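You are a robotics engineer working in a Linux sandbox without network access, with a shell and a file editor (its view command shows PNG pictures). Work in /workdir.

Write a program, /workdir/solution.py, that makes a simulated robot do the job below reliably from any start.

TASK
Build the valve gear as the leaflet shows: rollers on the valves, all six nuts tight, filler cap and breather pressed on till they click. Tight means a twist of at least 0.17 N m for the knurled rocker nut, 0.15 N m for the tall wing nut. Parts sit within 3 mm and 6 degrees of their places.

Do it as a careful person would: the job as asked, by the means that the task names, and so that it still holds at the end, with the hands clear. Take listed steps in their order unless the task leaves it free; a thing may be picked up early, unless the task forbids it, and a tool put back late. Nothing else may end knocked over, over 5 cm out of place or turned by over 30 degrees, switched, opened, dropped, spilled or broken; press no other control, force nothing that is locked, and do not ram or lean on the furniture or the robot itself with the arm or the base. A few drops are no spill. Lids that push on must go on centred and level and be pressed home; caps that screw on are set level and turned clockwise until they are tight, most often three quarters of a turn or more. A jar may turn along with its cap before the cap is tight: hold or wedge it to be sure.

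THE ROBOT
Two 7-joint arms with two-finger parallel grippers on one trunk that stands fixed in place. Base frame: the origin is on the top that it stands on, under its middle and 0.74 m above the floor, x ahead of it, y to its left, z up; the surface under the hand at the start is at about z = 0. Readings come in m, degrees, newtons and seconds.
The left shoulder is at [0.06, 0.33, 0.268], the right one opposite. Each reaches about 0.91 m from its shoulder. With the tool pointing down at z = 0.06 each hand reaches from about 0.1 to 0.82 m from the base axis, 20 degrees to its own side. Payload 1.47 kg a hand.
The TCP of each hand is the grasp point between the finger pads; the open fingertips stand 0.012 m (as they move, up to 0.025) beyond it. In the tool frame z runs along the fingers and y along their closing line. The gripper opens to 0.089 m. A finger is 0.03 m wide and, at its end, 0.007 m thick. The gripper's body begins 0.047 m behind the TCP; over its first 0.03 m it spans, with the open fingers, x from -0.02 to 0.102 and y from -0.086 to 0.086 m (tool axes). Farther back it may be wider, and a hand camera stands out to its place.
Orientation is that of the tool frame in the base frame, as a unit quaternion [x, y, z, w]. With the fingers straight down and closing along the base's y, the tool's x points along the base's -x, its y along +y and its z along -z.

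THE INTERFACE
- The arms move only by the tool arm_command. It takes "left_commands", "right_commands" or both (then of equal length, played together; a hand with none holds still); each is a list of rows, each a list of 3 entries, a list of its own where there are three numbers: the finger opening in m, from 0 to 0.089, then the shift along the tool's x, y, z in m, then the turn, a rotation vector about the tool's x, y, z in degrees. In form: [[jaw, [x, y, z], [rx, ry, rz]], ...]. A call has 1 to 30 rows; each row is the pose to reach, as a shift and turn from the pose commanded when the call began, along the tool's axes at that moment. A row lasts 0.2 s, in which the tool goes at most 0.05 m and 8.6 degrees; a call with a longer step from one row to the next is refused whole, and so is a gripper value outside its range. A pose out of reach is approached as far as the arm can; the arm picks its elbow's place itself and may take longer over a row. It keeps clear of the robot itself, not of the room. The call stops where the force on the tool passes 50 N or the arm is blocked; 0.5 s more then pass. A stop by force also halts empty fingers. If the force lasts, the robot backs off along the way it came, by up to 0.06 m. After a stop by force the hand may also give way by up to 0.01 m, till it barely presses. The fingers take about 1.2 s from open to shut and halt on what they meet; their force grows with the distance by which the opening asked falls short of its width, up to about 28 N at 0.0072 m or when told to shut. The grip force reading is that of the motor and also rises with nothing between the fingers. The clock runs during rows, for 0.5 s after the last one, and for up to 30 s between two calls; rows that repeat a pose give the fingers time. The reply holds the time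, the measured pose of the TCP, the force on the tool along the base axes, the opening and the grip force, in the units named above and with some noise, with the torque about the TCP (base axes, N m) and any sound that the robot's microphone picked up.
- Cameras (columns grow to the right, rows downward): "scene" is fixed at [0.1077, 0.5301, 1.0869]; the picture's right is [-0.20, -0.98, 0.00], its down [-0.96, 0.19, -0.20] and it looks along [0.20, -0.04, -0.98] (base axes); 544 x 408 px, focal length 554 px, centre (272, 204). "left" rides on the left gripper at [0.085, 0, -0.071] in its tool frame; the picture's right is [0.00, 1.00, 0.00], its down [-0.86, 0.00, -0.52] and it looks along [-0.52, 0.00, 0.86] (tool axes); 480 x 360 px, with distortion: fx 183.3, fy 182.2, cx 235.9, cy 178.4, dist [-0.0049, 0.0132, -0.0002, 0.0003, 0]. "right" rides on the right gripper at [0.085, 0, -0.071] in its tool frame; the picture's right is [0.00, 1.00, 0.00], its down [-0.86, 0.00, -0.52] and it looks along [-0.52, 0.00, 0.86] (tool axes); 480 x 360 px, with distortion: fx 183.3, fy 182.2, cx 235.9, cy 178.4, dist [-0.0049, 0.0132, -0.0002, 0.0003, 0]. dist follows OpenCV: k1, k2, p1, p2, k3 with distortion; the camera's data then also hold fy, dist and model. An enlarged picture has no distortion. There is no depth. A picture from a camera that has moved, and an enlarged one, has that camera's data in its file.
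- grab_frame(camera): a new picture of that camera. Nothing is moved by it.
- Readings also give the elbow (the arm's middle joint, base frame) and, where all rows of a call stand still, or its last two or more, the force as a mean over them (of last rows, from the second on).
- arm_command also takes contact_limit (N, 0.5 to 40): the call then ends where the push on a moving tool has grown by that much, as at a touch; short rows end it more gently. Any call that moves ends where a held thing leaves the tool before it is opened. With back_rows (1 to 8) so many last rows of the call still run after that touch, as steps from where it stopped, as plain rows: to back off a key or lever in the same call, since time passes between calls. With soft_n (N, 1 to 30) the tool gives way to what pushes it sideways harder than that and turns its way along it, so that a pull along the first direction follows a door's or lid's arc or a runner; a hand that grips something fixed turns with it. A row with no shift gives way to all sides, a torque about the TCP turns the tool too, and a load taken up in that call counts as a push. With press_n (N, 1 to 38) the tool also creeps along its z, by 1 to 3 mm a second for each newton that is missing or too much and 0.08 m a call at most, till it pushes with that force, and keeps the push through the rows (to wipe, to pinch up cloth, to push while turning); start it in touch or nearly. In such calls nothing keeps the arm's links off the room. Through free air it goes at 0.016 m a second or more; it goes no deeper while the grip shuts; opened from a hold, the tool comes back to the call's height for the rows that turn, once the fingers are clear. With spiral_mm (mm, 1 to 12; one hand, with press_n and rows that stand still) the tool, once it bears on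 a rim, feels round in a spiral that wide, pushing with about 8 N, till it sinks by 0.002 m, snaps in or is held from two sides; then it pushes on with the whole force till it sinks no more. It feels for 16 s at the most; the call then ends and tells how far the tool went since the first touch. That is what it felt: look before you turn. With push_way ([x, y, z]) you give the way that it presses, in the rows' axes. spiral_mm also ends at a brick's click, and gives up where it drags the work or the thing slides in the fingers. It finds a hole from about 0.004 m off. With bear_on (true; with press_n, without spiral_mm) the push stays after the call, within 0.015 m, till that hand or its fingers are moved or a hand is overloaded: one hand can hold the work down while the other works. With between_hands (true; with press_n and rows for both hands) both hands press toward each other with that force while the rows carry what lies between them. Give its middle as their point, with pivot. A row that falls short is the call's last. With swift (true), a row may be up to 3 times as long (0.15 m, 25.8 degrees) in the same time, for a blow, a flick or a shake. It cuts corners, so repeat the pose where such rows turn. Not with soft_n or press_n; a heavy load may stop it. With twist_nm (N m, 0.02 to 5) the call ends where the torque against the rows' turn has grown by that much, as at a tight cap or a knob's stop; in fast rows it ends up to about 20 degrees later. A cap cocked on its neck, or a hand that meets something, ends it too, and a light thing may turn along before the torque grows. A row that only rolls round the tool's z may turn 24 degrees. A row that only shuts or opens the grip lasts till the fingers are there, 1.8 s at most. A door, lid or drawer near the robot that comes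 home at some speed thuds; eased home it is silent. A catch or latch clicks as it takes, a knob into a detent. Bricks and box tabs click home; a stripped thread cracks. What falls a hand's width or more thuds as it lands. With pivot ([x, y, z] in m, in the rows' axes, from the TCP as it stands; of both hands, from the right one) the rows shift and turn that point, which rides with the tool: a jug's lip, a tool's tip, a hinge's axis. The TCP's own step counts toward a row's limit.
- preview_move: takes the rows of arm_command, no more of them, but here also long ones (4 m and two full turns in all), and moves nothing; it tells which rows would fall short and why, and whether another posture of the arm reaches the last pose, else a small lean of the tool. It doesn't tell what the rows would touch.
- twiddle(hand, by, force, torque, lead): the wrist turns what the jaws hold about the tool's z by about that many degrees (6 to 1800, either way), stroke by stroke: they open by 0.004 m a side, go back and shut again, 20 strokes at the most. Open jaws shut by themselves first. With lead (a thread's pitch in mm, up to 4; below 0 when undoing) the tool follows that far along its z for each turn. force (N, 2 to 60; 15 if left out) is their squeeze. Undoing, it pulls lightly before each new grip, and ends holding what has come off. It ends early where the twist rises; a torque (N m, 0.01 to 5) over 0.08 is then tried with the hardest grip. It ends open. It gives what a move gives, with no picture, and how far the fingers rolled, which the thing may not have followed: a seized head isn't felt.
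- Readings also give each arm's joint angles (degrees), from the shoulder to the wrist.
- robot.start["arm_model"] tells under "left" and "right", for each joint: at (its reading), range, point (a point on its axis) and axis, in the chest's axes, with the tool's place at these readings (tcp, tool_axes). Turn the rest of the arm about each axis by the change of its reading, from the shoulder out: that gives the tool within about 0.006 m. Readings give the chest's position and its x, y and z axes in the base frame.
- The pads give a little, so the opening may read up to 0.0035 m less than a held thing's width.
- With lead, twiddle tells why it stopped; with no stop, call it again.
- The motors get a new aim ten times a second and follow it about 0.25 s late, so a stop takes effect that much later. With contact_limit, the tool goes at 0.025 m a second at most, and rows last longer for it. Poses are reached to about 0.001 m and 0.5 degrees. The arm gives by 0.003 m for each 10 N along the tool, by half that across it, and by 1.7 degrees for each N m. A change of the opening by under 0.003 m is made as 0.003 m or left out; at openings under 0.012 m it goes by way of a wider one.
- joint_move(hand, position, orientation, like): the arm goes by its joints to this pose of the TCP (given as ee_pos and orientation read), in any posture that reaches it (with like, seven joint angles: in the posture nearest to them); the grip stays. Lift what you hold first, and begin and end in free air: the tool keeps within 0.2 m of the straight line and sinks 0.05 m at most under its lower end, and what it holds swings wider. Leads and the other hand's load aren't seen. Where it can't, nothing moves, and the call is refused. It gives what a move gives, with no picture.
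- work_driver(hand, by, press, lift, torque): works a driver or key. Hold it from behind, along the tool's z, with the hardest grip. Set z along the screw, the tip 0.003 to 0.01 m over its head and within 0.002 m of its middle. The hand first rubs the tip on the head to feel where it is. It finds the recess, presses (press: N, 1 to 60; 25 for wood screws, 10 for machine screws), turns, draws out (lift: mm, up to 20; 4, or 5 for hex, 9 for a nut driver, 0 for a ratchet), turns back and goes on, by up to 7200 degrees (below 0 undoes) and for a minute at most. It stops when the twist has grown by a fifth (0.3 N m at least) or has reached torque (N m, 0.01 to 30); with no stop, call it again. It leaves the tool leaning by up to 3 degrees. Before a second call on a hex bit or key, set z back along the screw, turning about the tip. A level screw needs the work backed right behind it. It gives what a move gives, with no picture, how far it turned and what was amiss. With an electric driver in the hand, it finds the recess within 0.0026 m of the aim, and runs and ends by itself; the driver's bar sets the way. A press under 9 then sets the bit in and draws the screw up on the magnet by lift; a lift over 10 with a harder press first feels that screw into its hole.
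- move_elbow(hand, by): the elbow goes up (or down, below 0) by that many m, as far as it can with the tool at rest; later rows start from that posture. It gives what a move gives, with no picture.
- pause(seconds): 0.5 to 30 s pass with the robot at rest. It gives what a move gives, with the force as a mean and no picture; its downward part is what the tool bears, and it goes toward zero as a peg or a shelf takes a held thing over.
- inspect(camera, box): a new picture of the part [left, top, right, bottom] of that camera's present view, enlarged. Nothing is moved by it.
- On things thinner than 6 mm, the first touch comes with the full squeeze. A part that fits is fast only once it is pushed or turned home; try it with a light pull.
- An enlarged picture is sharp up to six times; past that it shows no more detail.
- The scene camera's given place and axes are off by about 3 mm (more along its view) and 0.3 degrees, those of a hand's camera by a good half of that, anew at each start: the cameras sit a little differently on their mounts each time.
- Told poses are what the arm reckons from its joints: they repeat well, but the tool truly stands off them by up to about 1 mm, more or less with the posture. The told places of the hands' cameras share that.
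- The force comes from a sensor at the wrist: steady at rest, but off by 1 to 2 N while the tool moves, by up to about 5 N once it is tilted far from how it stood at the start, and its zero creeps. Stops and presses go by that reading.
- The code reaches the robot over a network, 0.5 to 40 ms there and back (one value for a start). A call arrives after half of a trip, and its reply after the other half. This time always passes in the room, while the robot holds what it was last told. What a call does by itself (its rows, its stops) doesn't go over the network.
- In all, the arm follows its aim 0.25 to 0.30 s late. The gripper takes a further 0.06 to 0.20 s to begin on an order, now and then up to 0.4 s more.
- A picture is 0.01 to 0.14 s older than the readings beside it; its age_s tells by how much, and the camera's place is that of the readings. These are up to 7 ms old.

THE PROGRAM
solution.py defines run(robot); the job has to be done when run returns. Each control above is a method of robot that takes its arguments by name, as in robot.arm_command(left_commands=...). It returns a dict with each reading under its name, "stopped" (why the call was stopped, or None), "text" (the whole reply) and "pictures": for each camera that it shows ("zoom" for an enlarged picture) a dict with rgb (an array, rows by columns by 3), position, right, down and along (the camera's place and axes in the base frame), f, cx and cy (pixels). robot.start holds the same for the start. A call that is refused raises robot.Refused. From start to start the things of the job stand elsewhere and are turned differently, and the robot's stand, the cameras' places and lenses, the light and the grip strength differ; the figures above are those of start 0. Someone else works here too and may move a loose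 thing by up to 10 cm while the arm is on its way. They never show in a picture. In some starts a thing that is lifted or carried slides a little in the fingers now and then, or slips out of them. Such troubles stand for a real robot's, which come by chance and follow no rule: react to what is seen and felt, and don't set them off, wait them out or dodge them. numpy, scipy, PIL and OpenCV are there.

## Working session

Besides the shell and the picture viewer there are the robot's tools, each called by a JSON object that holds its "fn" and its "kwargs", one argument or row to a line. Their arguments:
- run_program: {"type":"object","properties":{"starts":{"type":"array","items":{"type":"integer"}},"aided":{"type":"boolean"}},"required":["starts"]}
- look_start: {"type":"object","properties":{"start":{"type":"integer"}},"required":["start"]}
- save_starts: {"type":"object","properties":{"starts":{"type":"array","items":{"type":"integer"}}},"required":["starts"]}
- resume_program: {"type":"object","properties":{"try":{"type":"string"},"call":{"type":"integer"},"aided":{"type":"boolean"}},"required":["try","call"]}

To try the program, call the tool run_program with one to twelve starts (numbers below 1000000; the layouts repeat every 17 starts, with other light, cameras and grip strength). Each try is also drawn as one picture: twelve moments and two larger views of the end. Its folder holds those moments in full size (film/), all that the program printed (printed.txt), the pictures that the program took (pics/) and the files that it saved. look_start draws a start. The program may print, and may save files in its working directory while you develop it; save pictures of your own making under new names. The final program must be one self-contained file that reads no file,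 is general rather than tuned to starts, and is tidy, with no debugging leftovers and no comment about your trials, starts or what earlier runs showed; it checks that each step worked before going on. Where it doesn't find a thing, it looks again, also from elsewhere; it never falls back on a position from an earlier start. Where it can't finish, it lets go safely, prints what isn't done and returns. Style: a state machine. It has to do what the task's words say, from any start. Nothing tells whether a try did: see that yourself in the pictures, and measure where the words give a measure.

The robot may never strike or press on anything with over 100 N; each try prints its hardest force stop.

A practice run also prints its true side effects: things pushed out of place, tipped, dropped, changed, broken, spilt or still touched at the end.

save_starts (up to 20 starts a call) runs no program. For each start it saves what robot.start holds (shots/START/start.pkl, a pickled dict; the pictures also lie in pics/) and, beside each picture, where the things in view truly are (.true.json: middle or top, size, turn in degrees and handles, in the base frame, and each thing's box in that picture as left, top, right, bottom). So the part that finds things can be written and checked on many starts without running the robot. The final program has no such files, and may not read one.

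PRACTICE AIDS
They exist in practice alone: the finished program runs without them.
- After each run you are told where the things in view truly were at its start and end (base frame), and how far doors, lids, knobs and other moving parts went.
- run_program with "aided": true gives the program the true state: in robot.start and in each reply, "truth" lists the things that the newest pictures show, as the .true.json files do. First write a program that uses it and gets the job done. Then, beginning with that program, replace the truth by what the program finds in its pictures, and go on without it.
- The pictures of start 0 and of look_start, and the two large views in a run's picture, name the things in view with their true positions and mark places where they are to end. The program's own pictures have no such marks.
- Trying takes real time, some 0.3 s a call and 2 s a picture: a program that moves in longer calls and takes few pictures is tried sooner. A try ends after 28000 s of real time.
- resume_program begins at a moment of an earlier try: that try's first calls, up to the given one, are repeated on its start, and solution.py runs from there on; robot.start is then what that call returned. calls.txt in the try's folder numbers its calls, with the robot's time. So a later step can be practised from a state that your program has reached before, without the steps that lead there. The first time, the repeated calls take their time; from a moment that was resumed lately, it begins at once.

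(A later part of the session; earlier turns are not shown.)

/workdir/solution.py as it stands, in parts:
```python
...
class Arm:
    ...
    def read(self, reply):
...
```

```bash
cd /workdir; cat dev/src/40_vision.py dev/src/47_search.py | grep -v "#DBG"
```

```text
# ---------------------------------------------------------------- pictures

class Picture:
    """A picture of the hand camera, with the tool's pose and opening; `mount` corrects the told camera frame."""

    def __init__(self, data, tool, width, mount):
        self.rgb = np.asarray(data["rgb"], np.uint8)
        u, _, vt = np.linalg.svd(np.array([data["right"], data["down"], data["along"]], float).T)
        self.told = pose(carry(tool, CAMERA[:3, 3]), u @ vt)
        self.T, self.hand = self.told @ mount, gripper(round(width / MM)).at(tool)
        self.f = np.array([data["f"], data.get("fy", data["f"])], float)
        self.middle = np.array([data["cx"], data["cy"]], float) - 0.5
        self.dist = data.get("dist")
        self.size, self.spreads = np.array(self.rgb.shape[1::-1]), {}

    @property
    def eye(self):
        return self.T[:3, 3]

    def project(self, points):
        v = (np.asarray(points) - self.eye) @ self.T[:3, :3]
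        xy = v[..., :2] / np.maximum(v[..., 2:], 1e-3)
        if self.dist is not None:
            r2 = np.minimum((xy ** 2).sum(-1, keepdims=True), 4.0)
            xy = xy * (1 + r2 * (self.dist[0] + r2 * self.dist[1]))
        return xy * self.f + self.middle

    def on_level(self, pixels, height):
        """The points at that height which some pixels show."""
        rays = np.insert((pixels - self.middle) / self.f, 2, 1, axis=-1) @ self.T[:3, :3].T
        return self.eye + rays * (height - self.eye[2]) / np.minimum(rays[..., 2:], -0.05)

    @property
    def pixels(self):
        return np.dstack(np.meshgrid(*map(np.arange, self.size)))

    def inside(self, pixels, border=3):
        return ((pixels >= border) & (pixels <= self.size - 1 - border)).all(-1)

    def scale(self, point):
        """Pixels to the metre at that point."""
        return self.f[0] / max((point - self.eye) @ self.T[:3, 2], 0.02)

    def blockers(self, others):
        return self.hand if others is None else others + self.hand

    @cached_property
    def tones(self):
        """The picture on a logarithmic scale, on which edges count alike in light and in shade."""
        return np.log(cv2.GaussianBlur(self.rgb.astype(np.float32), (0, 0), 0.9) + 18)

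    @cached_property
    def tints(self):
        """How well each pixel suits each colour, from 0 to 1; colours are judged against the bench's green."""
        r, g, b = cv2.split(np.log(cv2.GaussianBlur(self.rgb.astype(np.float32), (0, 0), 1.0) + 8))
        hues = np.dstack([r - g, g - b, (r + g + b) / 3])
        bare = (r - g < 0.06) & (g - b > 0.15) & (g - b < 0.5) & (2 * g - r - b > 0.24) & (g > 3.8)
        hues = hues - (np.median(hues[bare], 0) if bare.sum() > 3000 else BENCH_GREEN)
        local = cv2.blur(cv2.blur(np.dstack([hues * bare[..., None], bare]), (61, 61)), (61, 61))
        warm, yellow, light = cv2.split(hues - local[..., :3] / (local[..., 3:] + 0.03))
        green = (ramp(yellow - warm, -0.22, -0.12) * ramp(yellow, 0.22, 0.12) * ramp(light, -1.4, -1.0)
                 * ramp(light, 0.4, 0.25))
        grey = (1 - green) * ramp(yellow, 0.25, 0.1) * ramp(warm, 0.5, 0.35)
        golden = ramp(yellow, 0.12, 0.25) * ramp(yellow - 1.3 * warm, -0.05, 0.1)
        dark, bright = grey * ramp(light, 0.3, 0.1), ramp(light, 0.15, 0.3)
        return {"green": green, "steel": grey, "dark": dark, "black": dark, "cream": grey * ramp(light, -0.1, 0.2),
                "gold": np.maximum(golden, 0.35 + 0.5 * bright - 0.35 * dark), "yellow": golden,
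                "blue": grey * ramp(yellow, 0.1, -0.35), "red": ramp(warm - yellow, 0.3, 0.6),
                "cork": ramp(warm, 0.17, 0.27) * ramp(yellow - 0.45 * warm, -0.12, 0.0) * (1 - golden)}

    @cached_property
    def ridges(self):
        """Thin lines along the edges, as two channels that hold twice the edge's direction."""
        gx, gy = (cv2.Sobel(self.tones, cv2.CV_32F, dx, 1 - dx, scale=0.125) for dx in (1, 0))
        xx, yy, xy = (gx * gx).sum(2), (gy * gy).sum(2), (gx * gy).sum(2)
        power, way = xx + yy, 0.5 * np.arctan2(2 * xy, xx - yy)
        here, across = self.pixels, np.dstack([np.cos(way), np.sin(way)])
        crest = (power >= sample(power, here + across)) & (power > sample(power, here - across))
        weight = crest * np.abs(across).max(2) / (power + EDGE_CONTRAST ** 2)
        return np.dstack([(xx - yy) * weight, 2 * xy * weight]).astype(np.float32)

    def spread_ridges(self, sigma):
        sigma = max(0.8, round(sigma * 2) / 2)
        if sigma not in self.spreads:
            blurred = cv2.GaussianBlur(self.ridges, (0, 0), sigma) * np.float32(2.6 * sigma)
            self.spreads[sigma] = blurred / np.maximum(1, np.linalg.norm(blurred, axis=2, keepdims=True))
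        return self.spreads[sigma]

    def outline(self, shape, T, others=None):
        """The shape's visible edge points, their pixels and the edges' normals in the picture."""
        points, tangents = shape.edges_seen(T, self.eye, self.blockers(others))
        pixels = self.project(points)
        along = self.project(points + 0.1 * MM * tangents) - pixels
        keep = self.inside(pixels) & (np.linalg.norm(along, axis=1) > 0.02 * MM * self.scale(T[:3, 3]))
        return points[keep], pixels[keep], unit(along[keep]) @ np.array([[0, 1], [-1, 0]])

    def edges_across(self, pixels, normals, tolerance):
        """For each pixel, the offset along its normal of the likeliest edge, and a weight from 0 to 1."""
        n = int(np.clip(np.ceil(2.5 * tolerance) + 2, 4, 30))
        offsets = np.arange(-n, n + 1) * max(1.0, 2.5 * tolerance / (n - 2))
        line = pixels[:, None] + offsets[:, None] * normals[:, None]
        aside = 1.5 * normals[:, None, ::-1] * (1, -1)
        left, middle, right = (sample(self.tones, line + k * aside) for k in (-1, 0, 1))
        profile = (left + middle + right) / 3
        across = np.linalg.norm(profile[:, 2:] - profile[:, :-2], axis=2) / (offsets[2] - offsets[0])
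        along = np.linalg.norm(right - left, axis=2)[:, 2:-2] / 3
        before, peak, after = across[:, :-2], across[:, 1:-1], across[:, 2:]
        where = offsets[2:-2] + (offsets[1] - offsets[0]) * np.clip(
            0.5 * (before - after) / np.minimum(before - 2 * peak + after, -1e-9), -0.5, 0.5)
        strength = (peak >= before) & (peak > after)
        strength = strength * peak ** 2 / (peak ** 2 + EDGE_CONTRAST ** 2 + 3 * along ** 2)
        merit = strength * (peak + 1e-9) ** 0.25 * np.exp(-0.5 * (where / tolerance) ** 2)
        best = np.arange(len(pixels)), merit.argmax(1)
        return where[best], strength[best] * np.exp(-0.5 * (where[best] / tolerance) ** 2)


EDGE_CONTRAST = 0.04
BENCH_GREEN = np.float32([-0.03, 0.31, 4.7])


def ramp(value, zero, one):
    return np.clip((value - zero) / (one - zero), 0, 1)


def sample(image, pixels):
    at = np.asarray(pixels, np.float32)
    return cv2.remap(image, at[..., 0], at[..., 1], cv2.INTER_LINEAR, borderMode=cv2.BORDER_REPLICATE)


# ---------------------------------------------------------------- fitting a shape to pictures

def edge_equations(picture, shape, T, others, tolerance):
    """Normal equations for a small move of the shape about its centre."""
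    centre = carry(T, shape.centre)
    points, pixels, normals = picture.outline(shape, T, others)
    if len(points) < 6:
        return np.zeros((6, 6)), np.zeros(6)
    scale = picture.scale(centre)
    offsets, weights = picture.edges_across(pixels, normals, max(tolerance * scale, 0.9))
    slope = np.stack([((picture.project(points + 1e-5 * a) - pixels) * normals).sum(1) for a in (X, Y, Z)], 1) / 1e-5
    J = np.hstack([slope, np.cross(points - centre, slope)])
    noise = max(0.5, 0.2 * MM * scale) ** 2 * max(1.0, len(points) / 40)
    return (J.T * weights) @ J / noise, (J.T * weights) @ offsets / noise


def stiffness(slack, axes=np.eye(3)):
    """The weight of a belief that a pose is right to within slack (3 lengths in mm, 3 angles) along some axes."""
    B = np.kron(np.eye(2), axes[:3, :3])
    return B @ np.diag(1 / np.append(np.array(slack[:3]) * MM, np.radians(slack[3:])) ** 2) @ B.T


def difference(T, start, shape):
    return np.append(carry(T, shape.centre) - carry(start, shape.centre), np.radians(spin_of(T @ inverse(start))))


def refine(pictures, shape, T, belief, others=None, prior=None, tolerances=(1.5, 1.0, 0.7, 0.5, 0.35, 0.35)):
    """Moves the shape from T till its edges lie on those in the pictures, looking ever less far (mm) for them."""
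    prior = T if prior is None else prior
    for tolerance in tolerances:
        A, b = (sum(v) for v in zip(*(edge_equations(p, shape, T, others, tolerance * MM) for p in pictures)))
        T = nudge(T, np.linalg.solve(A + belief, b - belief @ difference(T, prior, shape)), carry(T, shape.centre))
    return T


def box_of_shifts(reach, step, axes=np.eye(3)):
    """A grid of shifts out to reach (three lengths, mm) along some axes."""
    ranges = [np.arange(-int(r / step), int(r / step) + 1) * step * MM for r in reach]
    return np.stack(np.meshgrid(*ranges), -1).reshape(-1, 3) @ axes[:3, :3].T


STAY = np.zeros((1, 3))


def edge_lengths(pixels, normals, every, width):
    """The length of edge (pixels) that every so many points stand for; edges that coincide are counted once."""
    at = (pixels / width).astype(np.float32)
    ways = np.column_stack([normals[:, 0] ** 2 - normals[:, 1] ** 2, 2 * normals[:, 0] * normals[:, 1]]).astype(np.float32)
    apart = (at[::every] ** 2).sum(1)[:, None] + (at ** 2).sum(1) - 2 * at[::every] @ at.T
    crowd = (np.maximum(0, 1 - apart) * np.maximum(0, ways[::every] @ ways.T)).sum(1)
    return every * width * 4 / 3 / crowd, ways[::every]


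def edge_scores(picture, shape, T, shifts, blur, others):
    """For each shift of the shape, the length of its edges that lie on the picture's; and the length in view."""
    centre = carry(T, shape.centre)
    _, pixels, normals = picture.outline(shape, T, others)
    if not len(pixels):
        return np.zeros(len(shifts)), 0
    every, scale = max(1, len(pixels) // 140), picture.scale(centre)
    lengths, ways = edge_lengths(pixels, normals, every, max(1.4 * shape.step, 1.6 * blur) * scale)
    moves = picture.project(centre + shifts) - picture.project(centre)
    found = sample(picture.spread_ridges(blur * scale), moves[:, None] + pixels[::every])
    return found.reshape(len(shifts), -1) @ (ways * lengths[:, None]).ravel() / scale, lengths.sum() / scale


def sheen(picture, shaft, others):
    """From 0 to 1, how far a shaft shows the bright streak along its middle that flat things of its outline lack."""
    axis = carry(shaft.T, np.outer(np.linspace(-0.9, 0.9, 25), Z) * shaft.half[2])
    axis = axis[picture.inside(picture.project(axis)) & ~picture.blockers(others).hide(axis, picture.eye)]
    if not len(axis):
        return 0.0
    across = 0.75 * shaft.radius * unit(np.cross(shaft.T[:3, 2], axis[0] - picture.eye))
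    pixels = picture.project(axis[:, None] + np.outer(np.linspace(-1, 1, 9), across))
    tones = sample(picture.tones, pixels).mean(2)
    streak = (tones - tones[:, [0, -1]].max(1, keepdims=True)) * sample(picture.tints["cream"], pixels)
    return ramp(np.median(streak.max(1)), 0, 0.125)


def edges_found(picture, shape, T, others):
    """The length of the shape's edges that lie closely on the picture's, and the length in view."""
    _, pixels, normals = picture.outline(shape, T, others)
    if not len(pixels):
        return 0.0, 0.0
    scale = picture.scale(carry(T, shape.centre))
    lengths = edge_lengths(pixels, normals, 1, 1.4 * shape.step * scale)[0] / scale
    found = picture.edges_across(pixels, normals, max(0.9, 0.5 * MM * scale))[1] @ lengths
    if shape.has_shaft and is_fallen(T):
        found *= 0.5 + 0.5 * sheen(picture, moved(T, shape.list[0]), others)
    return found, lengths.sum()


def tint_scores(picture, shape, T, shifts, others):
    """For each shift of the shape, the area of its skin that has the right colour; and the area in view."""
    centre = carry(T, shape.centre)
    points, colours, weights = shape.skin_seen(T, picture.eye, picture.blockers(others))
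    pixels = picture.project(points)
    weights = weights * picture.inside(pixels) * (1.4 * shape.step) ** 2
    every = max(1, len(points) // (100 if len(shifts) > 1 else 2000))
    moves, scores = picture.project(centre + shifts) - picture.project(centre), np.zeros(len(shifts))
    for colour in set(colours[::every]):
        which = np.nonzero(colours[::every] == colour)[0] * every
        scores += sample(picture.tints[colour], moves[:, None] + pixels[which]) @ weights[which]
    return scores * weights.sum() / max(weights[::every].sum(), 1e-12), weights.sum()


def merit(edges, length, tint, area):
    """How much a shape explains of a picture, in millimetres of edge."""
    return (edges - 0.25 * length) / MM + 0.25 * (tint - 0.5 * area) / MM ** 2


def merits(pictures, shape, T, shifts, blur, others):
    return sum(merit(*edge_scores(p, shape, T, shifts, blur * MM, others), *tint_scores(p, shape, T, shifts, others))
               for p in pictures)


def slide(pictures, shape, T, shifts, blur, others=None):
    """T moved by whichever of the shifts suits the edges best."""
    scores = sum(edge_scores(p, shape, T, shifts, blur * MM, others)[0] for p in pictures)
    return pose(shifts[np.argmax(scores)]) @ T


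def calibrate(pictures, station):
    """Fits the head's pose and the error in the camera's mounting to pictures of the head from several sides."""
    prior = shift(*station[:2, 3]) @ turn(Z, yaw_of(station))
    A, b = np.zeros((12, 12)), np.zeros(12)
    A[:6, :6], A[6:, 6:] = stiffness((50, 50, 0.5, 0.15, 0.15, 5)), stiffness((1.7, 1.7, 1.7, 0.2, 0.2, 0.2))
    for picture in pictures:
        T = slide([picture], HEAD, station, box_of_shifts((7, 7, 0), 1), 1.2)
        T = refine([picture], HEAD, T, stiffness((5, 5, 3, 0.3, 0.3, 1)))
        measured = edge_equations(picture, HEAD, T, None, 0.4 * MM)[0]
        weight = np.linalg.inv(np.linalg.inv(measured + np.eye(6)) + np.linalg.inv(stiffness((0.6,) * 3 + (0.1,) * 3)))
        R, arm = picture.told[:3, :3], carry(T, HEAD.centre) - picture.eye
        J = np.hstack([np.eye(6), -np.block([[R, np.cross(R.T, arm).T], [np.zeros((3, 3)), R]])])
        A, b = A + J.T @ weight @ J, b + J.T @ weight @ difference(T, prior, HEAD)
    answer = np.linalg.solve(A, b)
    return nudge(prior, answer[:6], carry(prior, HEAD.centre)), nudge(pose(), answer[6:], np.zeros(3))


# ---------------------------------------------------------------- finding things in pictures

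def sweep(picture, patches, places):
    """The likeliest poses, over some places and all headings, of patches: points that should be bright in an image."""
    guesses = []
    for yaw in range(-180, 180, 10):
        scores = 0
        for points, image in patches:
            pixels = picture.project(places[:, None] + carry(turn(Z, yaw), points))
            scores = scores + (sample(image, pixels) * picture.inside(pixels)).mean(1) / len(patches)
        guesses.append((scores.max(), pose(places[scores.argmax()]) @ turn(Z, yaw)))
    return sorted(guesses, key=lambda guess: -guess[0])


def find_station(picture):
    """The station's pose in a wide picture, or None: first by its light and dark plates, then by their edges."""
    pattern = np.array([(x, y, 1) for x in (-0.8, 0, 0.8) for y in (-0.8, -0.3, 0.3, 0.8)])
    patches = [(carry(plate.T, pattern * plate.half), picture.tints[plate.colour])
               for plate in (HEAD.list[2], HOLDER.list[0], TRAY.list[0])]
    beside = [(x, y, 0) for x in (-0.09, 0.09) for y in np.arange(-0.3, 0.31, 0.1)]
    guesses = sweep(picture, patches + [(beside, picture.tints["green"])], box_of_shifts((240, 560, 0), 10) + (0.36, 0.2, 0))
    shifts, found = box_of_shifts((24, 24, 0), 3), []
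    for _, guess in guesses[:3]:
        for T in (guess @ turn(Z, d) for d in (-4, -2, 0, 2, 4)):
            scores = merits([picture], STATION, T, shifts, 3, None)
            found.append((scores.max(), pose(shifts[scores.argmax()]) @ T))
    fit = Fit.of([picture], STATION, max(found, key=lambda f: f[0])[1], stiffness((5, 5, 1, 0.2, 0.2, 2)), None,
                 tolerances=(3, 2, 1.5, 1.5))
    return fit.T if fit.edges > 0.3 and fit.tint > 0.6 else None


def find_leaflet(picture, station):
    """The pose, in the station's frame, of the middle of the leaflet's foot: where the bench's green ends."""
    def greens(T, x, ys):
        points = carry(station @ T, np.outer(ys, Y) + x * X)
        pixels = picture.project(points)
        is_seen = picture.inside(pixels) & ~picture.hand.hide(points, picture.eye)
        return (sample(picture.tints["green"], pixels[None])[0] - 0.5) * is_seen

    ys = np.arange(-0.17, 0.17, 0.005)
    T = max((shift(x * MM) @ turn(Z, yaw) for x in range(224, 260) for yaw in np.arange(-5, 5, 0.5)),
            key=lambda T: (greens(T, -0.004, ys) - greens(T, 0.004, ys)).sum())
    ys = np.arange(-0.28, 0.28, 0.002)
    green = greens(T, 0.012, ys)
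    return T @ shift(y=max(ys[110:171], key=lambda y: green @ np.sign(np.abs(ys - y) - 0.218) - abs(y)))


def centred(shape, turned, centre):
    return pose(centre - turned[:3, :3] @ shape.centre, turned[:3, :3])


def headings(kind, rest):
    """A way of lying, in steps round the vertical."""
    if kind.is_round and abs(rest[2, 2]) > 0.5:
        return [rest]
    step = min(15.0, np.degrees(5 * MM / kind.shape.reach))
    return [turn(Z, yaw) @ rest for yaw in np.arange(0, 180 if len(kind.twins) > 1 else 360, step)]


def about_centre(shape, T, vector):
    return nudge(T, np.append(np.zeros(3), np.radians(vector)), carry(T, shape.centre))


def best_shifts(pictures, shape, poses, shifts, blur, others, count):
    """The best few of the poses, each moved by the shift that suits it."""
    found = []
    for T in poses:
        scores = merits(pictures, shape, T, shifts, blur, others)
        found.append((scores.max(), pose(shifts[scores.argmax()]) @ T))
    return [T for _, T in sorted(found, key=lambda f: -f[0])[:count]]


@dataclass
class Fit:
    """A pose of a shape, with how much it explains and the shares of its edges and colour that are there."""
    T: np.ndarray
    merit: float
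    edges: float
    tint: float

    @staticmethod
    def at(pictures, shape, T, others):
        edges, length, tint, area = np.sum([(*edges_found(p, shape, T, others), scores[0], area) for p in pictures
                                            for scores, area in [tint_scores(p, shape, T, STAY, others)]], 0)
        return Fit(T, merit(edges, length, tint, area), edges / max(length, 0.04), tint / max(area, 5e-5))

    @staticmethod
    def of(pictures, shape, T, belief, others, **options):
        return Fit.at(pictures, shape, refine(pictures, shape, T, belief, others, **options), others)

    def clarity(self, kind):
        """How plainly a part of this kind shows: above 1 it is there."""
        return min(self.edges / (kind.plain_fallen if is_fallen(self.T) else kind.plain), self.tint / 0.45)



def best_of(fits):
    return max(fits, key=lambda fit: fit.merit)


def rough_fit(picture, kind, pixel, reach, bench, others):
    """The best pose of a part that lies flat about where a pixel of one picture points."""
    step, shape, poses = max(2.0, reach / 7), kind.shape, []
    for rest in kind.rests:
        lying = [bench.resting(shape, turned, picture, pixel) for turned in headings(kind, rest)]
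        poses += best_shifts([picture], shape, lying, box_of_shifts((reach, reach, 0), step), 0.7 * step, others, 2)
    belief = stiffness((4, 4, 1 + 0.05 * shape.reach / MM, 3, 3, 8))
    return best_of(Fit.of([picture], shape, T, belief, others, tolerances=(2, 1.5, 1, 0.8)) for T in poses)


def full_fit(pictures, kind, centre, bench, others):
    """The best pose of a part near a point, whichever way it lies or leans, from pictures of several sides."""
    shape, fits, coarse = kind.shape, [], max(1.0, kind.shape.reach / 0.04)
    belief, tolerances = stiffness((5, 5, 5, 12, 12, 12)), np.geomspace(2 * coarse, 0.7, round(4 * coarse ** 0.5))
    for rest in kind.rests:
        poses = [centred(shape, turned, centre) for turned in headings(kind, rest)]
        poses = best_shifts(pictures, shape, poses, box_of_shifts((7.5, 7.5, 7.5), 2.5), 1.7, others, 3)
        if kind is ROCKERS:
            poses = [poses[0], about_centre(shape, poses[0], 180 * Z)]
        for T in poses:
            leaning = [about_centre(shape, T, spin(Z * way) @ X * lean) for lean in kind.leans for way in range(0, 360, 45)]
            leaning = best_shifts(pictures, shape, leaning, coarse * box_of_shifts((3, 3, 3), 1.5), coarse, others, 2)
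            fits += [Fit.of(pictures, shape, start, belief, others, tolerances=tolerances) for start in [T] + leaning]
    return polished(pictures, shape, [fit.T for fit in sorted(fits, key=lambda fit: -fit.merit)[:3]], bench, others)


def standing_fit(pictures, part, others):
    """The best pose of a part that stands on end; where it does not show plainly, it may be turned or higher."""
    kind, belief = part.kind, stiffness((1, 1, 0.7, 0.2, 0.2, 10))
    T = pose(part.T[:3, 3]) @ turn(Z, yaw_of(part.T))
    fits = [Fit.of(pictures, kind.shape, T, belief, others)]
    if fits[0].clarity(kind) < 1.4:
        poses = [T @ turned for turned in ALL_ROUND[:1 if kind.is_round else 12]]
        poses = best_shifts(pictures, kind.shape, poses, box_of_shifts((4.5, 4.5, 12), 1.5), 1.2, others, 2)
        fits += [Fit.of(pictures, kind.shape, T, belief, others) for T in poses]
    return best_of(fits)


def polished(pictures, shape, poses, bench, others):
    """The best close fit from some poses; lying squarely on the floor is preferred where it explains as much."""
    free = best_of(Fit.of(pictures, shape, T, stiffness((5, 5, 5, 12, 12, 12)), others,
                          tolerances=(1, 0.7, 0.5, 0.5, 0.4)) for T in poses)
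    flat = Fit.of(pictures, shape, bench.levelled(shape, free.T), stiffness((2, 2, 0.5, 0.3, 0.3, 3)), others,
                  tolerances=(1, 0.6, 0.4, 0.4))
    return flat if flat.merit > 0.94 * free.merit else free


def silhouette(picture, solids, grown=0.0):
    """The polygons that some solids cover in a picture."""
    for points in solids.hulls(grown):
        points = points[(points - picture.eye) @ picture.T[:3, 2] > 0.01]
        yield cv2.convexHull(np.clip(picture.project(points), -9000, 9000).astype(np.int32)) if len(points) else None


def unexplained(picture, bench):
    """The pixels that show neither the bench top nor anything known on it."""
    odd = 1 - picture.tints["green"]
    for shape in (RACK, TRAY, HOLDER):
        for solid, polygon in zip(shape.list, silhouette(picture, shape.solids.at(bench.station))):
            if polygon is not None:
                inside = cv2.fillConvexPoly(np.zeros(odd.shape, np.uint8), polygon, 1) > 0
                own = picture.tints["steel" if solid.colour == "cream" else solid.colour]
                odd[inside] = np.minimum(1 - picture.tints["green"], 1 - own)[inside]
    fixed = bench.robot.solids + (LEAFLET.solids.at(bench.leaflet) + HEAD.solids).at(bench.station)
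    hand = picture.hand[picture.hand.opaque]
    known = sum((part.shape.solids.at(part.T) for part in bench.parts if part.is_sure), fixed + hand)
    odd = (odd > 0.5).astype(np.uint8)
    for polygon in silhouette(picture, known, 2.5 * MM):
        if polygon is not None:
            cv2.fillConvexPoly(odd, polygon, 0)
    return odd


def blobs(picture, mask, thinnest):
    """The middle pixel and the diagonal (mm) of each blob in a mask that is no thinner than so many millimetres."""
    size = 2 * int(thinnest * MM * picture.f[0] / picture.eye[2] / 2) + 1
    mask = cv2.morphologyEx(mask, cv2.MORPH_OPEN, cv2.getStructuringElement(cv2.MORPH_ELLIPSE, (size, size)))
    for contour in cv2.findContours(mask, cv2.RETR_EXTERNAL, cv2.CHAIN_APPROX_SIMPLE)[0]:
        middle, sides, _ = cv2.minAreaRect(contour)
        if picture.inside(contour[:, 0], 1).all():
            yield np.array(middle), span(sides) / picture.scale(picture.on_level(middle, 0.01)) / MM


def rings_on_plates(picture, bench):
    """Pixels at which a nut's outline shows on or beside the dark plates, where its colour does not stand out."""
    shifts, others = box_of_shifts((24, 24, 0), 1.5), bench.solids(*bench.unsure())
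    for x, y in itertools.product(np.arange(-0.06, 0.22, 0.045), np.arange(-0.3, 0.32, 0.045)):
        centre = carry(bench.station, (x, y, 0))
        T = pose(centre + min(bench.floor(centre), 0.022) * Z)
        if picture.inside(picture.project(T[:3, 3]), -20):
            scores, length = edge_scores(picture, NUT, T, shifts, 1.0 * MM, None)
            top = carry(T, (0, 0, 0.015)) + shifts[scores.argmax()]
            if length > 0.04 and scores.max() > 0.4 * length and not others.hide(top[None], picture.eye)[0]:
                yield picture.project(top - 0.0075 * Z)


def sightings(picture, bench, kinds):
    """Yields what a picture shows besides known things: a pixel, a length (mm) and the kinds that it may be."""
    odd, small = unexplained(picture, bench), [kind for kind in kinds if kind.is_small]
    places = carry(bench.station, box_of_shifts((360, 360, 0), 10))
    places = places[bench.covers(places) & picture.inside(picture.project(places))]
    for kind in (kind for kind in kinds if not kind.is_small):
        points, normals, colours, _ = kind.shape.skin
        points = points[(normals[:, 2] > 0.9) & (colours == kind.tint)]
        image = cv2.blur(odd * picture.tints[kind.tint], (5, 5))
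        if len(places) and image.sum() > 100:
            score, T = sweep(picture, [(points[::len(points) // 50] + 0.005 * Z, image)], places)[0]
            if score > 0.4:
                yield picture.project(carry(T, kind.shape.centre)), 2 * kind.shape.reach / MM + 16, [kind]
    for pixel, length in blobs(picture, odd * bench.within(picture.on_level(picture.pixels, 0.0)), 5):
        if 16 < length < 140:
            yield pixel, length, [kind for kind in small if length > kind.shape.reach / MM]
    if NUTS in kinds:
        for pixel in rings_on_plates(picture, bench):
            yield pixel, 2 * NUT.reach / MM, [NUTS]


def guesses_on_head(picture, kind, bench):
    """The likeliest few poses of a part that may have dropped on the head, or on what is fitted there."""
    shape, relief, shifts, fits = kind.shape, Relief(bench.solids()), box_of_shifts((18, 18, 0), 3), []
    for place in carry(bench.station, box_of_shifts((36, 108, 0), 36)):
        poses, level = [], relief.usual_height(place + shifts / 2)
        for rest in kind.rests:
            lying = [centred(shape, turned, (*place[:2], level + shape.height(rest))) for turned in headings(kind, rest)]
            poses += best_shifts([picture], shape, lying, shifts, 2, None, 1)
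        belief = stiffness((4, 4, 6, 8, 8, 8))
        fits.append(best_of(Fit.of([picture], shape, T, belief, None, tolerances=(2, 1.4, 1, 0.7)) for T in poses))
    fits = [fit for fit in fits if fit.clarity(kind) > 0.8 and not bench.is_known(Part(kind, fit.T))]
    fits.sort(key=lambda fit: -fit.merit)
    return [Part(kind, tidied(kind, fit.T), clarity) for fit, clarity in zip(fits, (0.9, 0.85, 0.8))]


def grounded(picture, shape, fit, bench, others):
    """The fit moved along the line of sight till the shape rests on the floor: one picture tells little of distance."""
    T = bench.resting(shape, fit.T, picture, picture.project(carry(fit.T, shape.centre)))
    if -2 * MM < fit.T[2, 3] - T[2, 3] < 6 * MM:
        return fit
    return Fit.of([picture], shape, T, stiffness((4, 4, 1.5, 5, 5, 8)), others, tolerances=(1.2, 0.8, 0.6))


def recognised(pictures, kinds, point, length, bench, others):
    """The part, of one of these kinds, that explains best a thing of some length (mm) at a point."""
    pixel, fits = pictures[0].project(point), {}
    for kind in kinds:
        reach = 6 + min(20.0, abs(length / 2 - kind.shape.reach / MM))
        fits[kind] = rough_fit(pictures[0], kind, pixel, reach, bench, others)
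    ranked = sorted(kinds, key=lambda kind: -fits[kind].merit)
    if len(pictures) > 1 or ranked[0].is_small and fits[ranked[0]].clarity(ranked[0]) < 1.3:
        fits = {kind: full_fit(pictures, kind, carry(fits[kind].T, kind.shape.centre), bench, others)
                for kind in ranked[:1 + 2 * len(pictures)] if fits[kind].tint > 0.25 or kind is ranked[0]}
    if len(pictures) == 1:
        fits = {kind: grounded(pictures[0], kind.shape, fit, bench, others) for kind, fit in fits.items()}
    kind = max(fits, key=lambda kind: fits[kind].merit)
    return Part(kind, tidied(kind, fits[kind].T), fits[kind].clarity(kind))
```

```bash
cd /workdir; python3 - <<'EOF'
import re
s=open('solution.py').read()
print([s[:m.start()].count('\n') for m in re.finditer(r'\n{4,}',s)])
print([s[:m.start()].count('\n') for m in re.finditer(r'[ \t]+\n',s)])
print([s[:m.start()].count('\n') for m in re.finditer(r'\n\n\n +\S',s)])
EOF
cat dev/build.py; python3 -c "import ast;ast.parse(open('solution.py').read())"
```

```text
[1077, 1654]
[]
[]
import glob,sys,re
def source(debug=True,upto='99'):
    out=''
    for f in sorted(glob.glob('/workdir/dev/src/[0-9]*.py')):
        if f.split('/')[-1][:2]<=upto: out+=open(f).read()
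    if not debug: out=''.join(l for l in out.splitlines(True) if '#DBG' not in l)
    return out
if __name__=='__main__':
    a=sys.argv[1:]
    if a and a[0]=='final': open('/workdir/solution.py','w').write(source(False))
    elif a and a[0]=='lib': open('/workdir/dev/lib.py','w').write(source())
    elif a: open('/workdir/solution.py','w').write(source()+'\n\n'+open(a[0]).read())
    else: open('/workdir/solution.py','w').write(source())
```

```bash
cd /workdir; sed -i "s|    if not debug: out=''.join(l for l in out.splitlines(True) if '#DBG' not in l)|    if not debug: out=re.sub(r'\\\\n{4,}','\\\\n\\\\n\\\\n',''.join(l for l in out.splitlines(True) if '#DBG' not in l))|" dev/build.py; cat dev/build.py | sed -n 6p; python3 dev/build.py final; python3 dev/lint.py; wc solution.py; cp solution.py dev/final_034.py; md5sum solution.py
```

```text
    if not debug: out=re.sub(r'\n{4,}','\n\n\n',''.join(l for l in out.splitlines(True) if '#DBG' not in l))
unused globals []
unused methods ['get_ready', 'search', 'identify', 'choose', 'measure', 'plan', 'drag', 'pick', 'fit', 'fasten', 'leave', 'slip_out', 'twiddle', 'strokes', 'press', 'check', 'recover', 'finish']
long lines []
  2599  17490 137032 solution.py
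1591584c5c272f4014e1e90f8e00fb9d  solution.py
```

{"fn": "run_program", "kwargs": {
  "starts": [117,118,119,120,121,122,123,124]
}}

```text
start 117: the program ran to its end; ended at 1984 s after 838 calls; force stops 0; side effects: none; picture: runs/034_start117/film.png
truly, at the start (base frame, m): pushrod middle [0.326, 0.331, 0.039], turned -90.0 degrees; rocker arm middle [0.277, 0.749, 0.015], turned -124.0 degrees; pushrod middle [0.326, 0.291, 0.039], turned -90.0 degrees; rocker arm middle [0.136, 0.668, 0.01], turned -16.0 degrees; pushrod middle [0.326, 0.251, 0.039], turned -90.0 degrees; rocker arm middle [0.051, 0.749, 0.01], turned -149.0 degrees; pushrod middle [0.326, 0.211, 0.039], turned -90.0 degrees; rocker arm middle [0.349, 0.811, 0.01], turned -153.0 degrees; pushrod guide middle [0.187, 0.388, 0.005], turned 121.0 degrees; pushrod guide middle [0.48, 0.504, 0.005], turned -70.0 degrees; cork gasket middle [0.45, 0.678, 0.014], turned -90.0 degrees; clear rocker cover middle [0.45, 0.318, 0.043], turned -90.0 degrees; knurled rocker nut middle [0.168, 0.529, 0.008], turned -139.0 degrees; knurled rocker nut middle [0.024, 0.616, 0.008], turned -53.0 degrees; knurled rocker nut middle [0.39, 0.491, 0.008], turned 26.0 degrees; knurled rocker nut middle [0.373, 0.697, 0.008], turned -13.0 degrees
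truly, at the end (base frame, m): rocker arm middle [0.29, 0.553, 0.088], turned -90.0 degrees; rocker arm middle [0.29, 0.473, 0.088], turned -90.0 degrees; rocker arm middle [0.291, 0.433, 0.088], turned -90.0 degrees; pushrod middle [0.315, 0.432, 0.049], turned 22.0 degrees; rocker arm middle [0.29, 0.513, 0.088], turned -90.0 degrees; pushrod guide middle [0.316, 0.533, 0.055], turned 90.0 degrees; pushrod guide middle [0.315, 0.452, 0.055], turned -90.0 degrees; cork gasket middle [0.29, 0.492, 0.052], turned -90.0 degrees; clear rocker cover middle [0.29, 0.492, 0.097], turned -90.0 degrees; knurled rocker nut middle [0.29, 0.473, 0.101], turned 9.0 degrees; knurled rocker nut middle [0.29, 0.433, 0.101], turned -39.0 degrees; knurled rocker nut middle [0.29, 0.513, 0.101], turned -124.0 degrees; knurled rocker nut middle [0.29, 0.553, 0.101], turned 22.0 degrees; tall wing nut middle [0.29, 0.589, 0.098], turned -93.0 degrees; tall wing nut middle [0.29, 0.397, 0.098], turned -81.0 degrees; oil filler cap middle [0.29, 0.492, 0.14], turned -63.0 degrees

start 118: the program ran to its end; ended at 2540 s after 1181 calls; force stops 0; side effects: none; picture: runs/034_start118/film.png
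truly, at the start (base frame, m): pushrod middle [0.326, 0.03, 0.039], turned -90.0 degrees; rocker arm middle [0.211, 0.411, 0.01], turned -6.0 degrees; pushrod middle [0.326, -0.01, 0.039], turned -90.0 degrees; rocker arm middle [0.183, 0.506, 0.01], turned -70.0 degrees; pushrod middle [0.326, -0.05, 0.039], turned -90.0 degrees; rocker arm middle [0.194, 0.158, 0.01], turned -138.0 degrees; pushrod middle [0.326, -0.09, 0.039], turned -90.0 degrees; rocker arm middle [0.13, 0.423, 0.01], turned -166.0 degrees; pushrod guide middle [0.455, 0.211, 0.005], turned -111.0 degrees; pushrod guide middle [0.382, 0.179, 0.005], turned -153.0 degrees; cork gasket middle [0.45, 0.377, 0.014], turned -90.0 degrees; clear rocker cover middle [0.414, 0.028, 0.043], turned -82.0 degrees; knurled rocker nut middle [0.37, 0.394, 0.009], turned -104.0 degrees; knurled rocker nut middle [0.21, 0.228, 0.011], turned 89.0 degrees; knurled rocker nut middle [0.179, 0.252, 0.008], turned -3.0 degrees; knurled rocker nut middle [0.403, 0.234, 0.008], turned 180.0 degrees
truly, at the end (base frame, m): pushrod middle [0.315, 0.252, 0.049], turned -82.0 degrees; rocker arm middle [0.29, 0.253, 0.088], turned -90.0 degrees; pushrod middle [0.315, 0.212, 0.049], turned -119.0 degrees; rocker arm middle [0.291, 0.212, 0.088], turned -90.0 degrees; pushrod middle [0.315, 0.172, 0.049], turned -103.0 degrees; rocker arm middle [0.29, 0.173, 0.088], turned -90.0 degrees; pushrod middle [0.315, 0.133, 0.049], turned -154.0 degrees; rocker arm middle [0.29, 0.133, 0.088], turned -89.0 degrees; pushrod guide middle [0.315, 0.152, 0.055], turned 90.0 degrees; pushrod guide middle [0.315, 0.233, 0.055], turned 90.0 degrees; cork gasket middle [0.29, 0.193, 0.052], turned 90.0 degrees; clear rocker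 cover middle [0.291, 0.192, 0.097], turned -90.0 degrees; knurled rocker nut middle [0.29, 0.212, 0.101], turned -165.0 degrees; knurled rocker nut middle [0.29, 0.133, 0.101], turned -77.0 degrees; knurled rocker nut middle [0.29, 0.252, 0.101], turned -35.0 degrees; knurled rocker nut middle [0.29, 0.172, 0.101], turned -95.0 degrees

start 119: the program ran to its end; ended at 1924 s after 769 calls; force stops 0; side effects: none; picture: runs/034_start119/film.png
truly, at the start (base frame, m): pushrod middle [0.326, 0.33, 0.039], turned -90.0 degrees; rocker arm middle [0.149, 0.518, 0.01], turned 73.0 degrees; pushrod middle [0.326, 0.29, 0.039], turned -90.0 degrees; rocker arm middle [0.169, 0.434, 0.01], turned 106.0 degrees; pushrod middle [0.326, 0.25, 0.039], turned -90.0 degrees; rocker arm middle [0.347, 0.757, 0.018], turned -178.0 degrees; pushrod middle [0.326, 0.21, 0.039], turned -90.0 degrees; rocker arm middle [0.16, 0.661, 0.01], turned -102.0 degrees; pushrod guide middle [0.419, 0.496, 0.005], turned -39.0 degrees; pushrod guide middle [0.485, 0.507, 0.005], turned -98.0 degrees; cork gasket middle [0.45, 0.677, 0.014], turned -90.0 degrees; clear rocker cover middle [0.449, 0.33, 0.043], turned 81.0 degrees; knurled rocker nut middle [0.165, 0.588, 0.008], turned -62.0 degrees; knurled rocker nut middle [0.124, 0.716, 0.008], turned -72.0 degrees; knurled rocker nut middle [0.277, 0.734, 0.012], turned -64.0 degrees; knurled rocker nut middle [0.274, 0.68, 0.012], turned 73.0 degrees
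truly, at the end (base frame, m): rocker arm middle [0.29, 0.433, 0.088], turned -90.0 degrees; rocker arm middle [0.29, 0.512, 0.088], turned -90.0 degrees; rocker arm middle [0.29, 0.552, 0.088], turned -90.0 degrees; pushrod middle [0.315, 0.432, 0.049], turned 60.0 degrees; rocker arm middle [0.29, 0.472, 0.088], turned -90.0 degrees; pushrod guide middle [0.316, 0.453, 0.055], turned -90.0 degrees; pushrod guide middle [0.314, 0.532, 0.055], turned -89.0 degrees; cork gasket middle [0.29, 0.492, 0.052], turned -90.0 degrees; clear rocker cover middle [0.29, 0.493, 0.097], turned -90.0 degrees; knurled rocker nut middle [0.29, 0.472, 0.101], turned 166.0 degrees; knurled rocker nut middle [0.29, 0.432, 0.101], turned -139.0 degrees; knurled rocker nut middle [0.29, 0.553, 0.101], turned -6.0 degrees; knurled rocker nut middle [0.29, 0.512, 0.101], turned -131.0 degrees; tall wing nut middle [0.29, 0.589, 0.098], turned -102.0 degrees; tall wing nut middle [0.29, 0.397, 0.098], turned -79.0 degrees; oil filler cap middle [0.29, 0.493, 0.14], turned -126.0 degrees

start 120: the program ran to its end; ended at 2206 s after 922 calls; force stops 0; side effects: none; picture: runs/034_start120/film.png
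truly, at the start (base frame, m): pushrod middle [0.326, 0.231, 0.039], turned -90.0 degrees; rocker arm middle [0.295, 0.718, 0.01], turned -92.0 degrees; pushrod middle [0.326, 0.191, 0.039], turned -90.0 degrees; rocker arm middle [0.117, 0.477, 0.01], turned -42.0 degrees; pushrod middle [0.326, 0.151, 0.039], turned -90.0 degrees; rocker arm middle [0.273, 0.643, 0.014], turned -26.0 degrees; pushrod middle [0.326, 0.111, 0.039], turned -90.0 degrees; rocker arm middle [0.145, 0.717, 0.01], turned -107.0 degrees; pushrod guide middle [0.135, 0.243, 0.005], turned -96.0 degrees; pushrod guide middle [0.386, 0.439, 0.005], turned 122.0 degrees; cork gasket middle [0.424, 0.613, 0.01], turned -84.0 degrees; clear rocker cover middle [0.448, 0.2, 0.043], turned -87.0 degrees; knurled rocker nut middle [0.054, 0.604, 0.008], turned -79.0 degrees; knurled rocker nut middle [0.419, 0.356, 0.008], turned -93.0 degrees; knurled rocker nut middle [0.164, 0.309, 0.008], turned 62.0 degrees; knurled rocker nut middle [0.183, 0.398, 0.008], turned -103.0 degrees
truly, at the end (base frame, m): rocker arm middle [0.29, 0.453, 0.088], turned -90.0 degrees; pushrod middle [0.315, 0.413, 0.049], turned 113.0 degrees; rocker arm middle [0.29, 0.413, 0.088], turned -90.0 degrees; pushrod middle [0.315, 0.373, 0.049], turned -88.0 degrees; rocker arm middle [0.291, 0.373, 0.088], turned -90.0 degrees; pushrod middle [0.315, 0.333, 0.049], turned -134.0 degrees; rocker arm middle [0.29, 0.333, 0.088], turned -90.0 degrees; pushrod guide middle [0.316, 0.353, 0.055], turned 90.0 degrees; pushrod guide middle [0.316, 0.433, 0.055], turned 90.0 degrees; cork gasket middle [0.291, 0.393, 0.052], turned -90.0 degrees; clear rocker cover middle [0.29, 0.392, 0.097], turned -90.0 degrees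; knurled rocker nut middle [0.29, 0.373, 0.101], turned -175.0 degrees; knurled rocker nut middle [0.29, 0.333, 0.101], turned -78.0 degrees; knurled rocker nut middle [0.29, 0.453, 0.101], turned 63.0 degrees; knurled rocker nut middle [0.29, 0.413, 0.101], turned -17.0 degrees; tall wing nut middle [0.29, 0.489, 0.098], turned -100.0 degrees

start 121: the program ran to its end; ended at 2051 s after 871 calls; force stops 0; side effects: none; picture: runs/034_start121/film.png
truly, at the start (base frame, m): pushrod middle [0.276, -0.119, 0.039], turned -90.0 degrees; rocker arm middle [0.277, 0.358, 0.01], turned -94.0 degrees; pushrod middle [0.276, -0.159, 0.039], turned -90.0 degrees; rocker arm middle [0.17, 0.225, 0.013], turned -75.0 degrees; pushrod middle [0.276, -0.199, 0.039], turned -90.0 degrees; rocker arm middle [0.129, -0.033, 0.01], turned -75.0 degrees; pushrod middle [0.276, -0.239, 0.039], turned -90.0 degrees; rocker arm middle [0.098, 0.131, 0.01], turned -65.0 degrees; pushrod guide middle [0.364, 0.035, 0.005], turned 7.0 degrees; pushrod guide middle [0.475, -0.232, 0.005], turned 86.0 degrees; cork gasket middle [0.4, 0.228, 0.014], turned -90.0 degrees; clear rocker cover middle [0.352, -0.117, 0.043], turned 94.0 degrees; knurled rocker nut middle [0.385, 0.079, 0.008], turned -38.0 degrees; knurled rocker nut middle [0.175, 0.277, 0.012], turned 60.0 degrees; knurled rocker nut middle [0.167, 0.335, 0.008], turned -95.0 degrees; tall wing nut middle [0.204, -0.124, 0.062], turned -90.0 degrees
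truly, at the end (base frame, m): pushrod middle [0.266, 0.102, 0.049], turned 162.0 degrees; rocker arm middle [0.241, -0.018, 0.088], turned -90.0 degrees; pushrod middle [0.265, 0.062, 0.049], turned 117.0 degrees; rocker arm middle [0.241, 0.023, 0.088], turned -90.0 degrees; pushrod middle [0.265, 0.022, 0.049], turned -63.0 degrees; rocker arm middle [0.241, 0.062, 0.088], turned -90.0 degrees; pushrod middle [0.265, -0.017, 0.049], turned -151.0 degrees; rocker arm middle [0.241, 0.102, 0.088], turned -90.0 degrees; pushrod guide middle [0.266, 0.083, 0.055], turned 90.0 degrees; pushrod guide middle [0.265, 0.002, 0.055], turned -90.0 degrees; cork gasket middle [0.24, 0.043, 0.052], turned 90.0 degrees; clear rocker cover middle [0.24, 0.042, 0.097], turned -90.0 degrees; knurled rocker nut middle [0.24, 0.023, 0.101], turned -44.0 degrees; knurled rocker nut middle [0.24, -0.017, 0.101], turned 142.0 degrees; knurled rocker nut middle [0.24, 0.063, 0.101], turned 114.0 degrees; knurled rocker nut middle [0.24, 0.103, 0.101], turned -22.0 degrees

start 122: the program ran to its end; ended at 2100 s after 933 calls; force stops 0; side effects: none; picture: runs/034_start122/film.png
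truly, at the start (base frame, m): pushrod middle [0.326, 0.33, 0.039], turned -90.0 degrees; rocker arm middle [0.281, 0.738, 0.017], turned -81.0 degrees; pushrod middle [0.326, 0.29, 0.039], turned -90.0 degrees; rocker arm middle [0.127, 0.668, 0.01], turned 58.0 degrees; pushrod middle [0.326, 0.25, 0.039], turned -90.0 degrees; rocker arm middle [0.343, 0.618, 0.013], turned -108.0 degrees; pushrod middle [0.326, 0.21, 0.039], turned -90.0 degrees; rocker arm middle [0.156, 0.764, 0.01], turned 42.0 degrees; pushrod guide middle [0.38, 0.499, 0.005], turned -157.0 degrees; pushrod guide middle [0.473, 0.514, 0.005], turned -66.0 degrees; cork gasket middle [0.45, 0.677, 0.014], turned -90.0 degrees; clear rocker cover middle [0.431, 0.335, 0.043], turned -82.0 degrees; knurled rocker nut middle [0.368, 0.549, 0.008], turned -126.0 degrees; knurled rocker nut middle [0.075, 0.567, 0.008], turned -60.0 degrees; knurled rocker nut middle [0.173, 0.511, 0.008], turned -45.0 degrees; knurled rocker nut middle [0.402, 0.815, 0.008], turned -80.0 degrees
truly, at the end (base frame, m): rocker arm middle [0.291, 0.513, 0.088], turned -90.0 degrees; rocker arm middle [0.29, 0.473, 0.088], turned -90.0 degrees; rocker arm middle [0.291, 0.552, 0.088], turned -90.0 degrees; pushrod middle [0.316, 0.432, 0.049], turned 36.0 degrees; rocker arm middle [0.291, 0.433, 0.088], turned -90.0 degrees; pushrod guide middle [0.315, 0.533, 0.055], turned -90.0 degrees; pushrod guide middle [0.316, 0.452, 0.055], turned 90.0 degrees; cork gasket middle [0.291, 0.493, 0.052], turned 90.0 degrees; clear rocker cover middle [0.29, 0.493, 0.097], turned -90.0 degrees; knurled rocker nut middle [0.29, 0.473, 0.101], turned -92.0 degrees; knurled rocker nut middle [0.29, 0.552, 0.101], turned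 20.0 degrees; knurled rocker nut middle [0.29, 0.513, 0.101], turned -77.0 degrees; knurled rocker nut middle [0.29, 0.433, 0.101], turned -174.0 degrees; tall wing nut middle [0.29, 0.589, 0.098], turned -26.0 degrees; tall wing nut middle [0.29, 0.397, 0.098], turned -64.0 degrees; oil filler cap middle [0.29, 0.493, 0.14], turned -41.0 degrees

start 123: the program ran to its end; ended at 2342 s after 981 calls; force stops 0; side effects: none; picture: runs/034_start123/film.png
truly, at the start (base frame, m): pushrod middle [0.276, 0.281, 0.039], turned -90.0 degrees; rocker arm middle [0.113, 0.696, 0.01], turned 74.0 degrees; pushrod middle [0.276, 0.241, 0.039], turned -90.0 degrees; rocker arm middle [0.191, 0.761, 0.01], turned 86.0 degrees; pushrod middle [0.276, 0.201, 0.039], turned -90.0 degrees; rocker arm middle [0.411, 0.418, 0.011], turned -110.0 degrees; pushrod middle [0.276, 0.161, 0.039], turned -90.0 degrees; rocker arm middle [0.068, 0.502, 0.01], turned 109.0 degrees; pushrod guide middle [0.359, 0.441, 0.005], turned -116.0 degrees; pushrod guide middle [0.437, 0.421, 0.005], turned -117.0 degrees; cork gasket middle [0.392, 0.575, 0.01], turned 79.0 degrees; clear rocker cover middle [0.412, 0.253, 0.043], turned -90.0 degrees; knurled rocker nut middle [0.329, 0.725, 0.011], turned 90.0 degrees; knurled rocker nut middle [0.125, 0.401, 0.008], turned -98.0 degrees; knurled rocker nut middle [0.302, 0.442, 0.008], turned 173.0 degrees; knurled rocker nut middle [0.048, 0.591, 0.008], turned 157.0 degrees
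truly, at the end (base frame, m): rocker arm middle [0.24, 0.383, 0.088], turned -90.0 degrees; rocker arm middle [0.24, 0.462, 0.088], turned -90.0 degrees; pushrod middle [0.265, 0.422, 0.049], turned -11.0 degrees; rocker arm middle [0.24, 0.503, 0.088], turned -90.0 degrees; pushrod middle [0.265, 0.383, 0.049], turned 27.0 degrees; rocker arm middle [0.241, 0.422, 0.088], turned -90.0 degrees; pushrod guide middle [0.265, 0.403, 0.055], turned -90.0 degrees; pushrod guide middle [0.264, 0.483, 0.055], turned -90.0 degrees; cork gasket middle [0.24, 0.442, 0.052], turned 90.0 degrees; clear rocker cover middle [0.24, 0.442, 0.097], turned -90.0 degrees; knurled rocker nut middle [0.24, 0.463, 0.101], turned -66.0 degrees; knurled rocker nut middle [0.24, 0.503, 0.101], turned -46.0 degrees; knurled rocker nut middle [0.24, 0.423, 0.101], turned -114.0 degrees; knurled rocker nut middle [0.24, 0.383, 0.101], turned 66.0 degrees; tall wing nut middle [0.24, 0.539, 0.098], turned 68.0 degrees; tall wing nut middle [0.24, 0.347, 0.098], turned -65.0 degrees

start 124: the program ran to its end; ended at 2301 s after 1000 calls; force stops 0; side effects: none; picture: runs/034_start124/film.png
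truly, at the start (base frame, m): pushrod middle [0.326, 0.03, 0.039], turned -90.0 degrees; rocker arm middle [0.224, 0.223, 0.013], turned -19.0 degrees; pushrod middle [0.326, -0.01, 0.039], turned -90.0 degrees; rocker arm middle [0.328, 0.435, 0.018], turned -90.0 degrees; pushrod middle [0.326, -0.05, 0.039], turned -90.0 degrees; rocker arm middle [0.116, 0.237, 0.01], turned -57.0 degrees; pushrod middle [0.326, -0.09, 0.039], turned -90.0 degrees; pushrod guide middle [0.461, 0.208, 0.005], turned -2.0 degrees; pushrod guide middle [0.375, 0.238, 0.005], turned 175.0 degrees; cork gasket middle [0.45, 0.377, 0.014], turned -90.0 degrees; clear rocker cover middle [0.439, 0.035, 0.043], turned -91.0 degrees; knurled rocker nut middle [0.276, 0.384, 0.012], turned 23.0 degrees; knurled rocker nut middle [0.366, 0.186, 0.008], turned 67.0 degrees; knurled rocker nut middle [0.148, 0.486, 0.008], turned -113.0 degrees; knurled rocker nut middle [0.181, 0.378, 0.008], turned 175.0 degrees; tall wing nut middle [0.254, 0.025, 0.062], turned -90.0 degrees
truly, at the end (base frame, m): pushrod middle [0.315, 0.252, 0.049], turned -79.0 degrees; rocker arm middle [0.291, 0.212, 0.088], turned -90.0 degrees; pushrod middle [0.315, 0.213, 0.049], turned -74.0 degrees; rocker arm middle [0.29, 0.172, 0.088], turned -90.0 degrees; pushrod middle [0.315, 0.173, 0.049], turned -111.0 degrees; rocker arm middle [0.29, 0.253, 0.088], turned -90.0 degrees; pushrod middle [0.315, 0.133, 0.049], turned -148.0 degrees; rocker arm middle [0.29, 0.133, 0.088], turned -90.0 degrees; pushrod guide middle [0.315, 0.153, 0.055], turned 90.0 degrees; pushrod guide middle [0.315, 0.233, 0.055], turned -90.0 degrees; cork gasket middle [0.29, 0.192, 0.052], turned 90.0 degrees; clear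 rocker cover middle [0.29, 0.193, 0.097], turned -90.0 degrees; knurled rocker nut middle [0.29, 0.212, 0.101], turned 158.0 degrees; knurled rocker nut middle [0.29, 0.133, 0.101], turned 46.0 degrees; knurled rocker nut middle [0.29, 0.173, 0.101], turned -11.0 degrees; knurled rocker nut middle [0.29, 0.252, 0.101], turned 120.0 degrees
```

```bash
cd /workdir; for s in 117 118 119 120 121 122 123 124; do echo "== $s: printed: [$(cat runs/034_start$s/printed.txt | head -3 | cut -c1-200)]"; done; ls runs/034_start117 runs/034_start117/film; head -5 runs/034_start117/calls.txt | cut -c1-250; grep -n "twiddle" runs/034_start117/calls.txt | head -8 | cut -c1-300; tail -12 runs/034_start117/calls.txt | cut -c1-250
```

```text
== 117: printed: []
== 118: printed: []
== 119: printed: []
== 120: printed: []
== 121: printed: []
== 122: printed: []
== 123: printed: []
== 124: printed: []
runs/034_start117:
calls.txt
film
film.png
pics
printed.txt
solution.py

runs/034_start117/film:
00_0s.png
01_57s.png
02_112s.png
03_164s.png
04_258s.png
05_402s.png
06_645s.png
07_884s.png
08_1137s.png
09_1358s.png
10_1678s.png
11_1984s.png
1 2.9 s joint_move
2 5.5 s joint_move
3 8.1 s joint_move
4 9.0 s arm_command
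5 12.8 s arm_command
376:376 645.2 s twiddle
378:378 683.9 s twiddle
380:380 722.8 s twiddle
382:382 762.1 s twiddle
384:384 775.2 s twiddle
409:409 844.5 s twiddle
411:411 883.8 s twiddle
413:413 923.6 s twiddle
827 1967.3 s arm_command
828 1968.3 s arm_command
829 1972.0 s arm_command
830 1972.0 s inspect
831 1973.2 s arm_command
832 1975.6 s arm_command
833 1977.1 s arm_command
834 1978.7 s arm_command
835 1979.6 s arm_command
836 1982.6 s arm_command
837 1982.6 s inspect
838 1983.9 s arm_command
```

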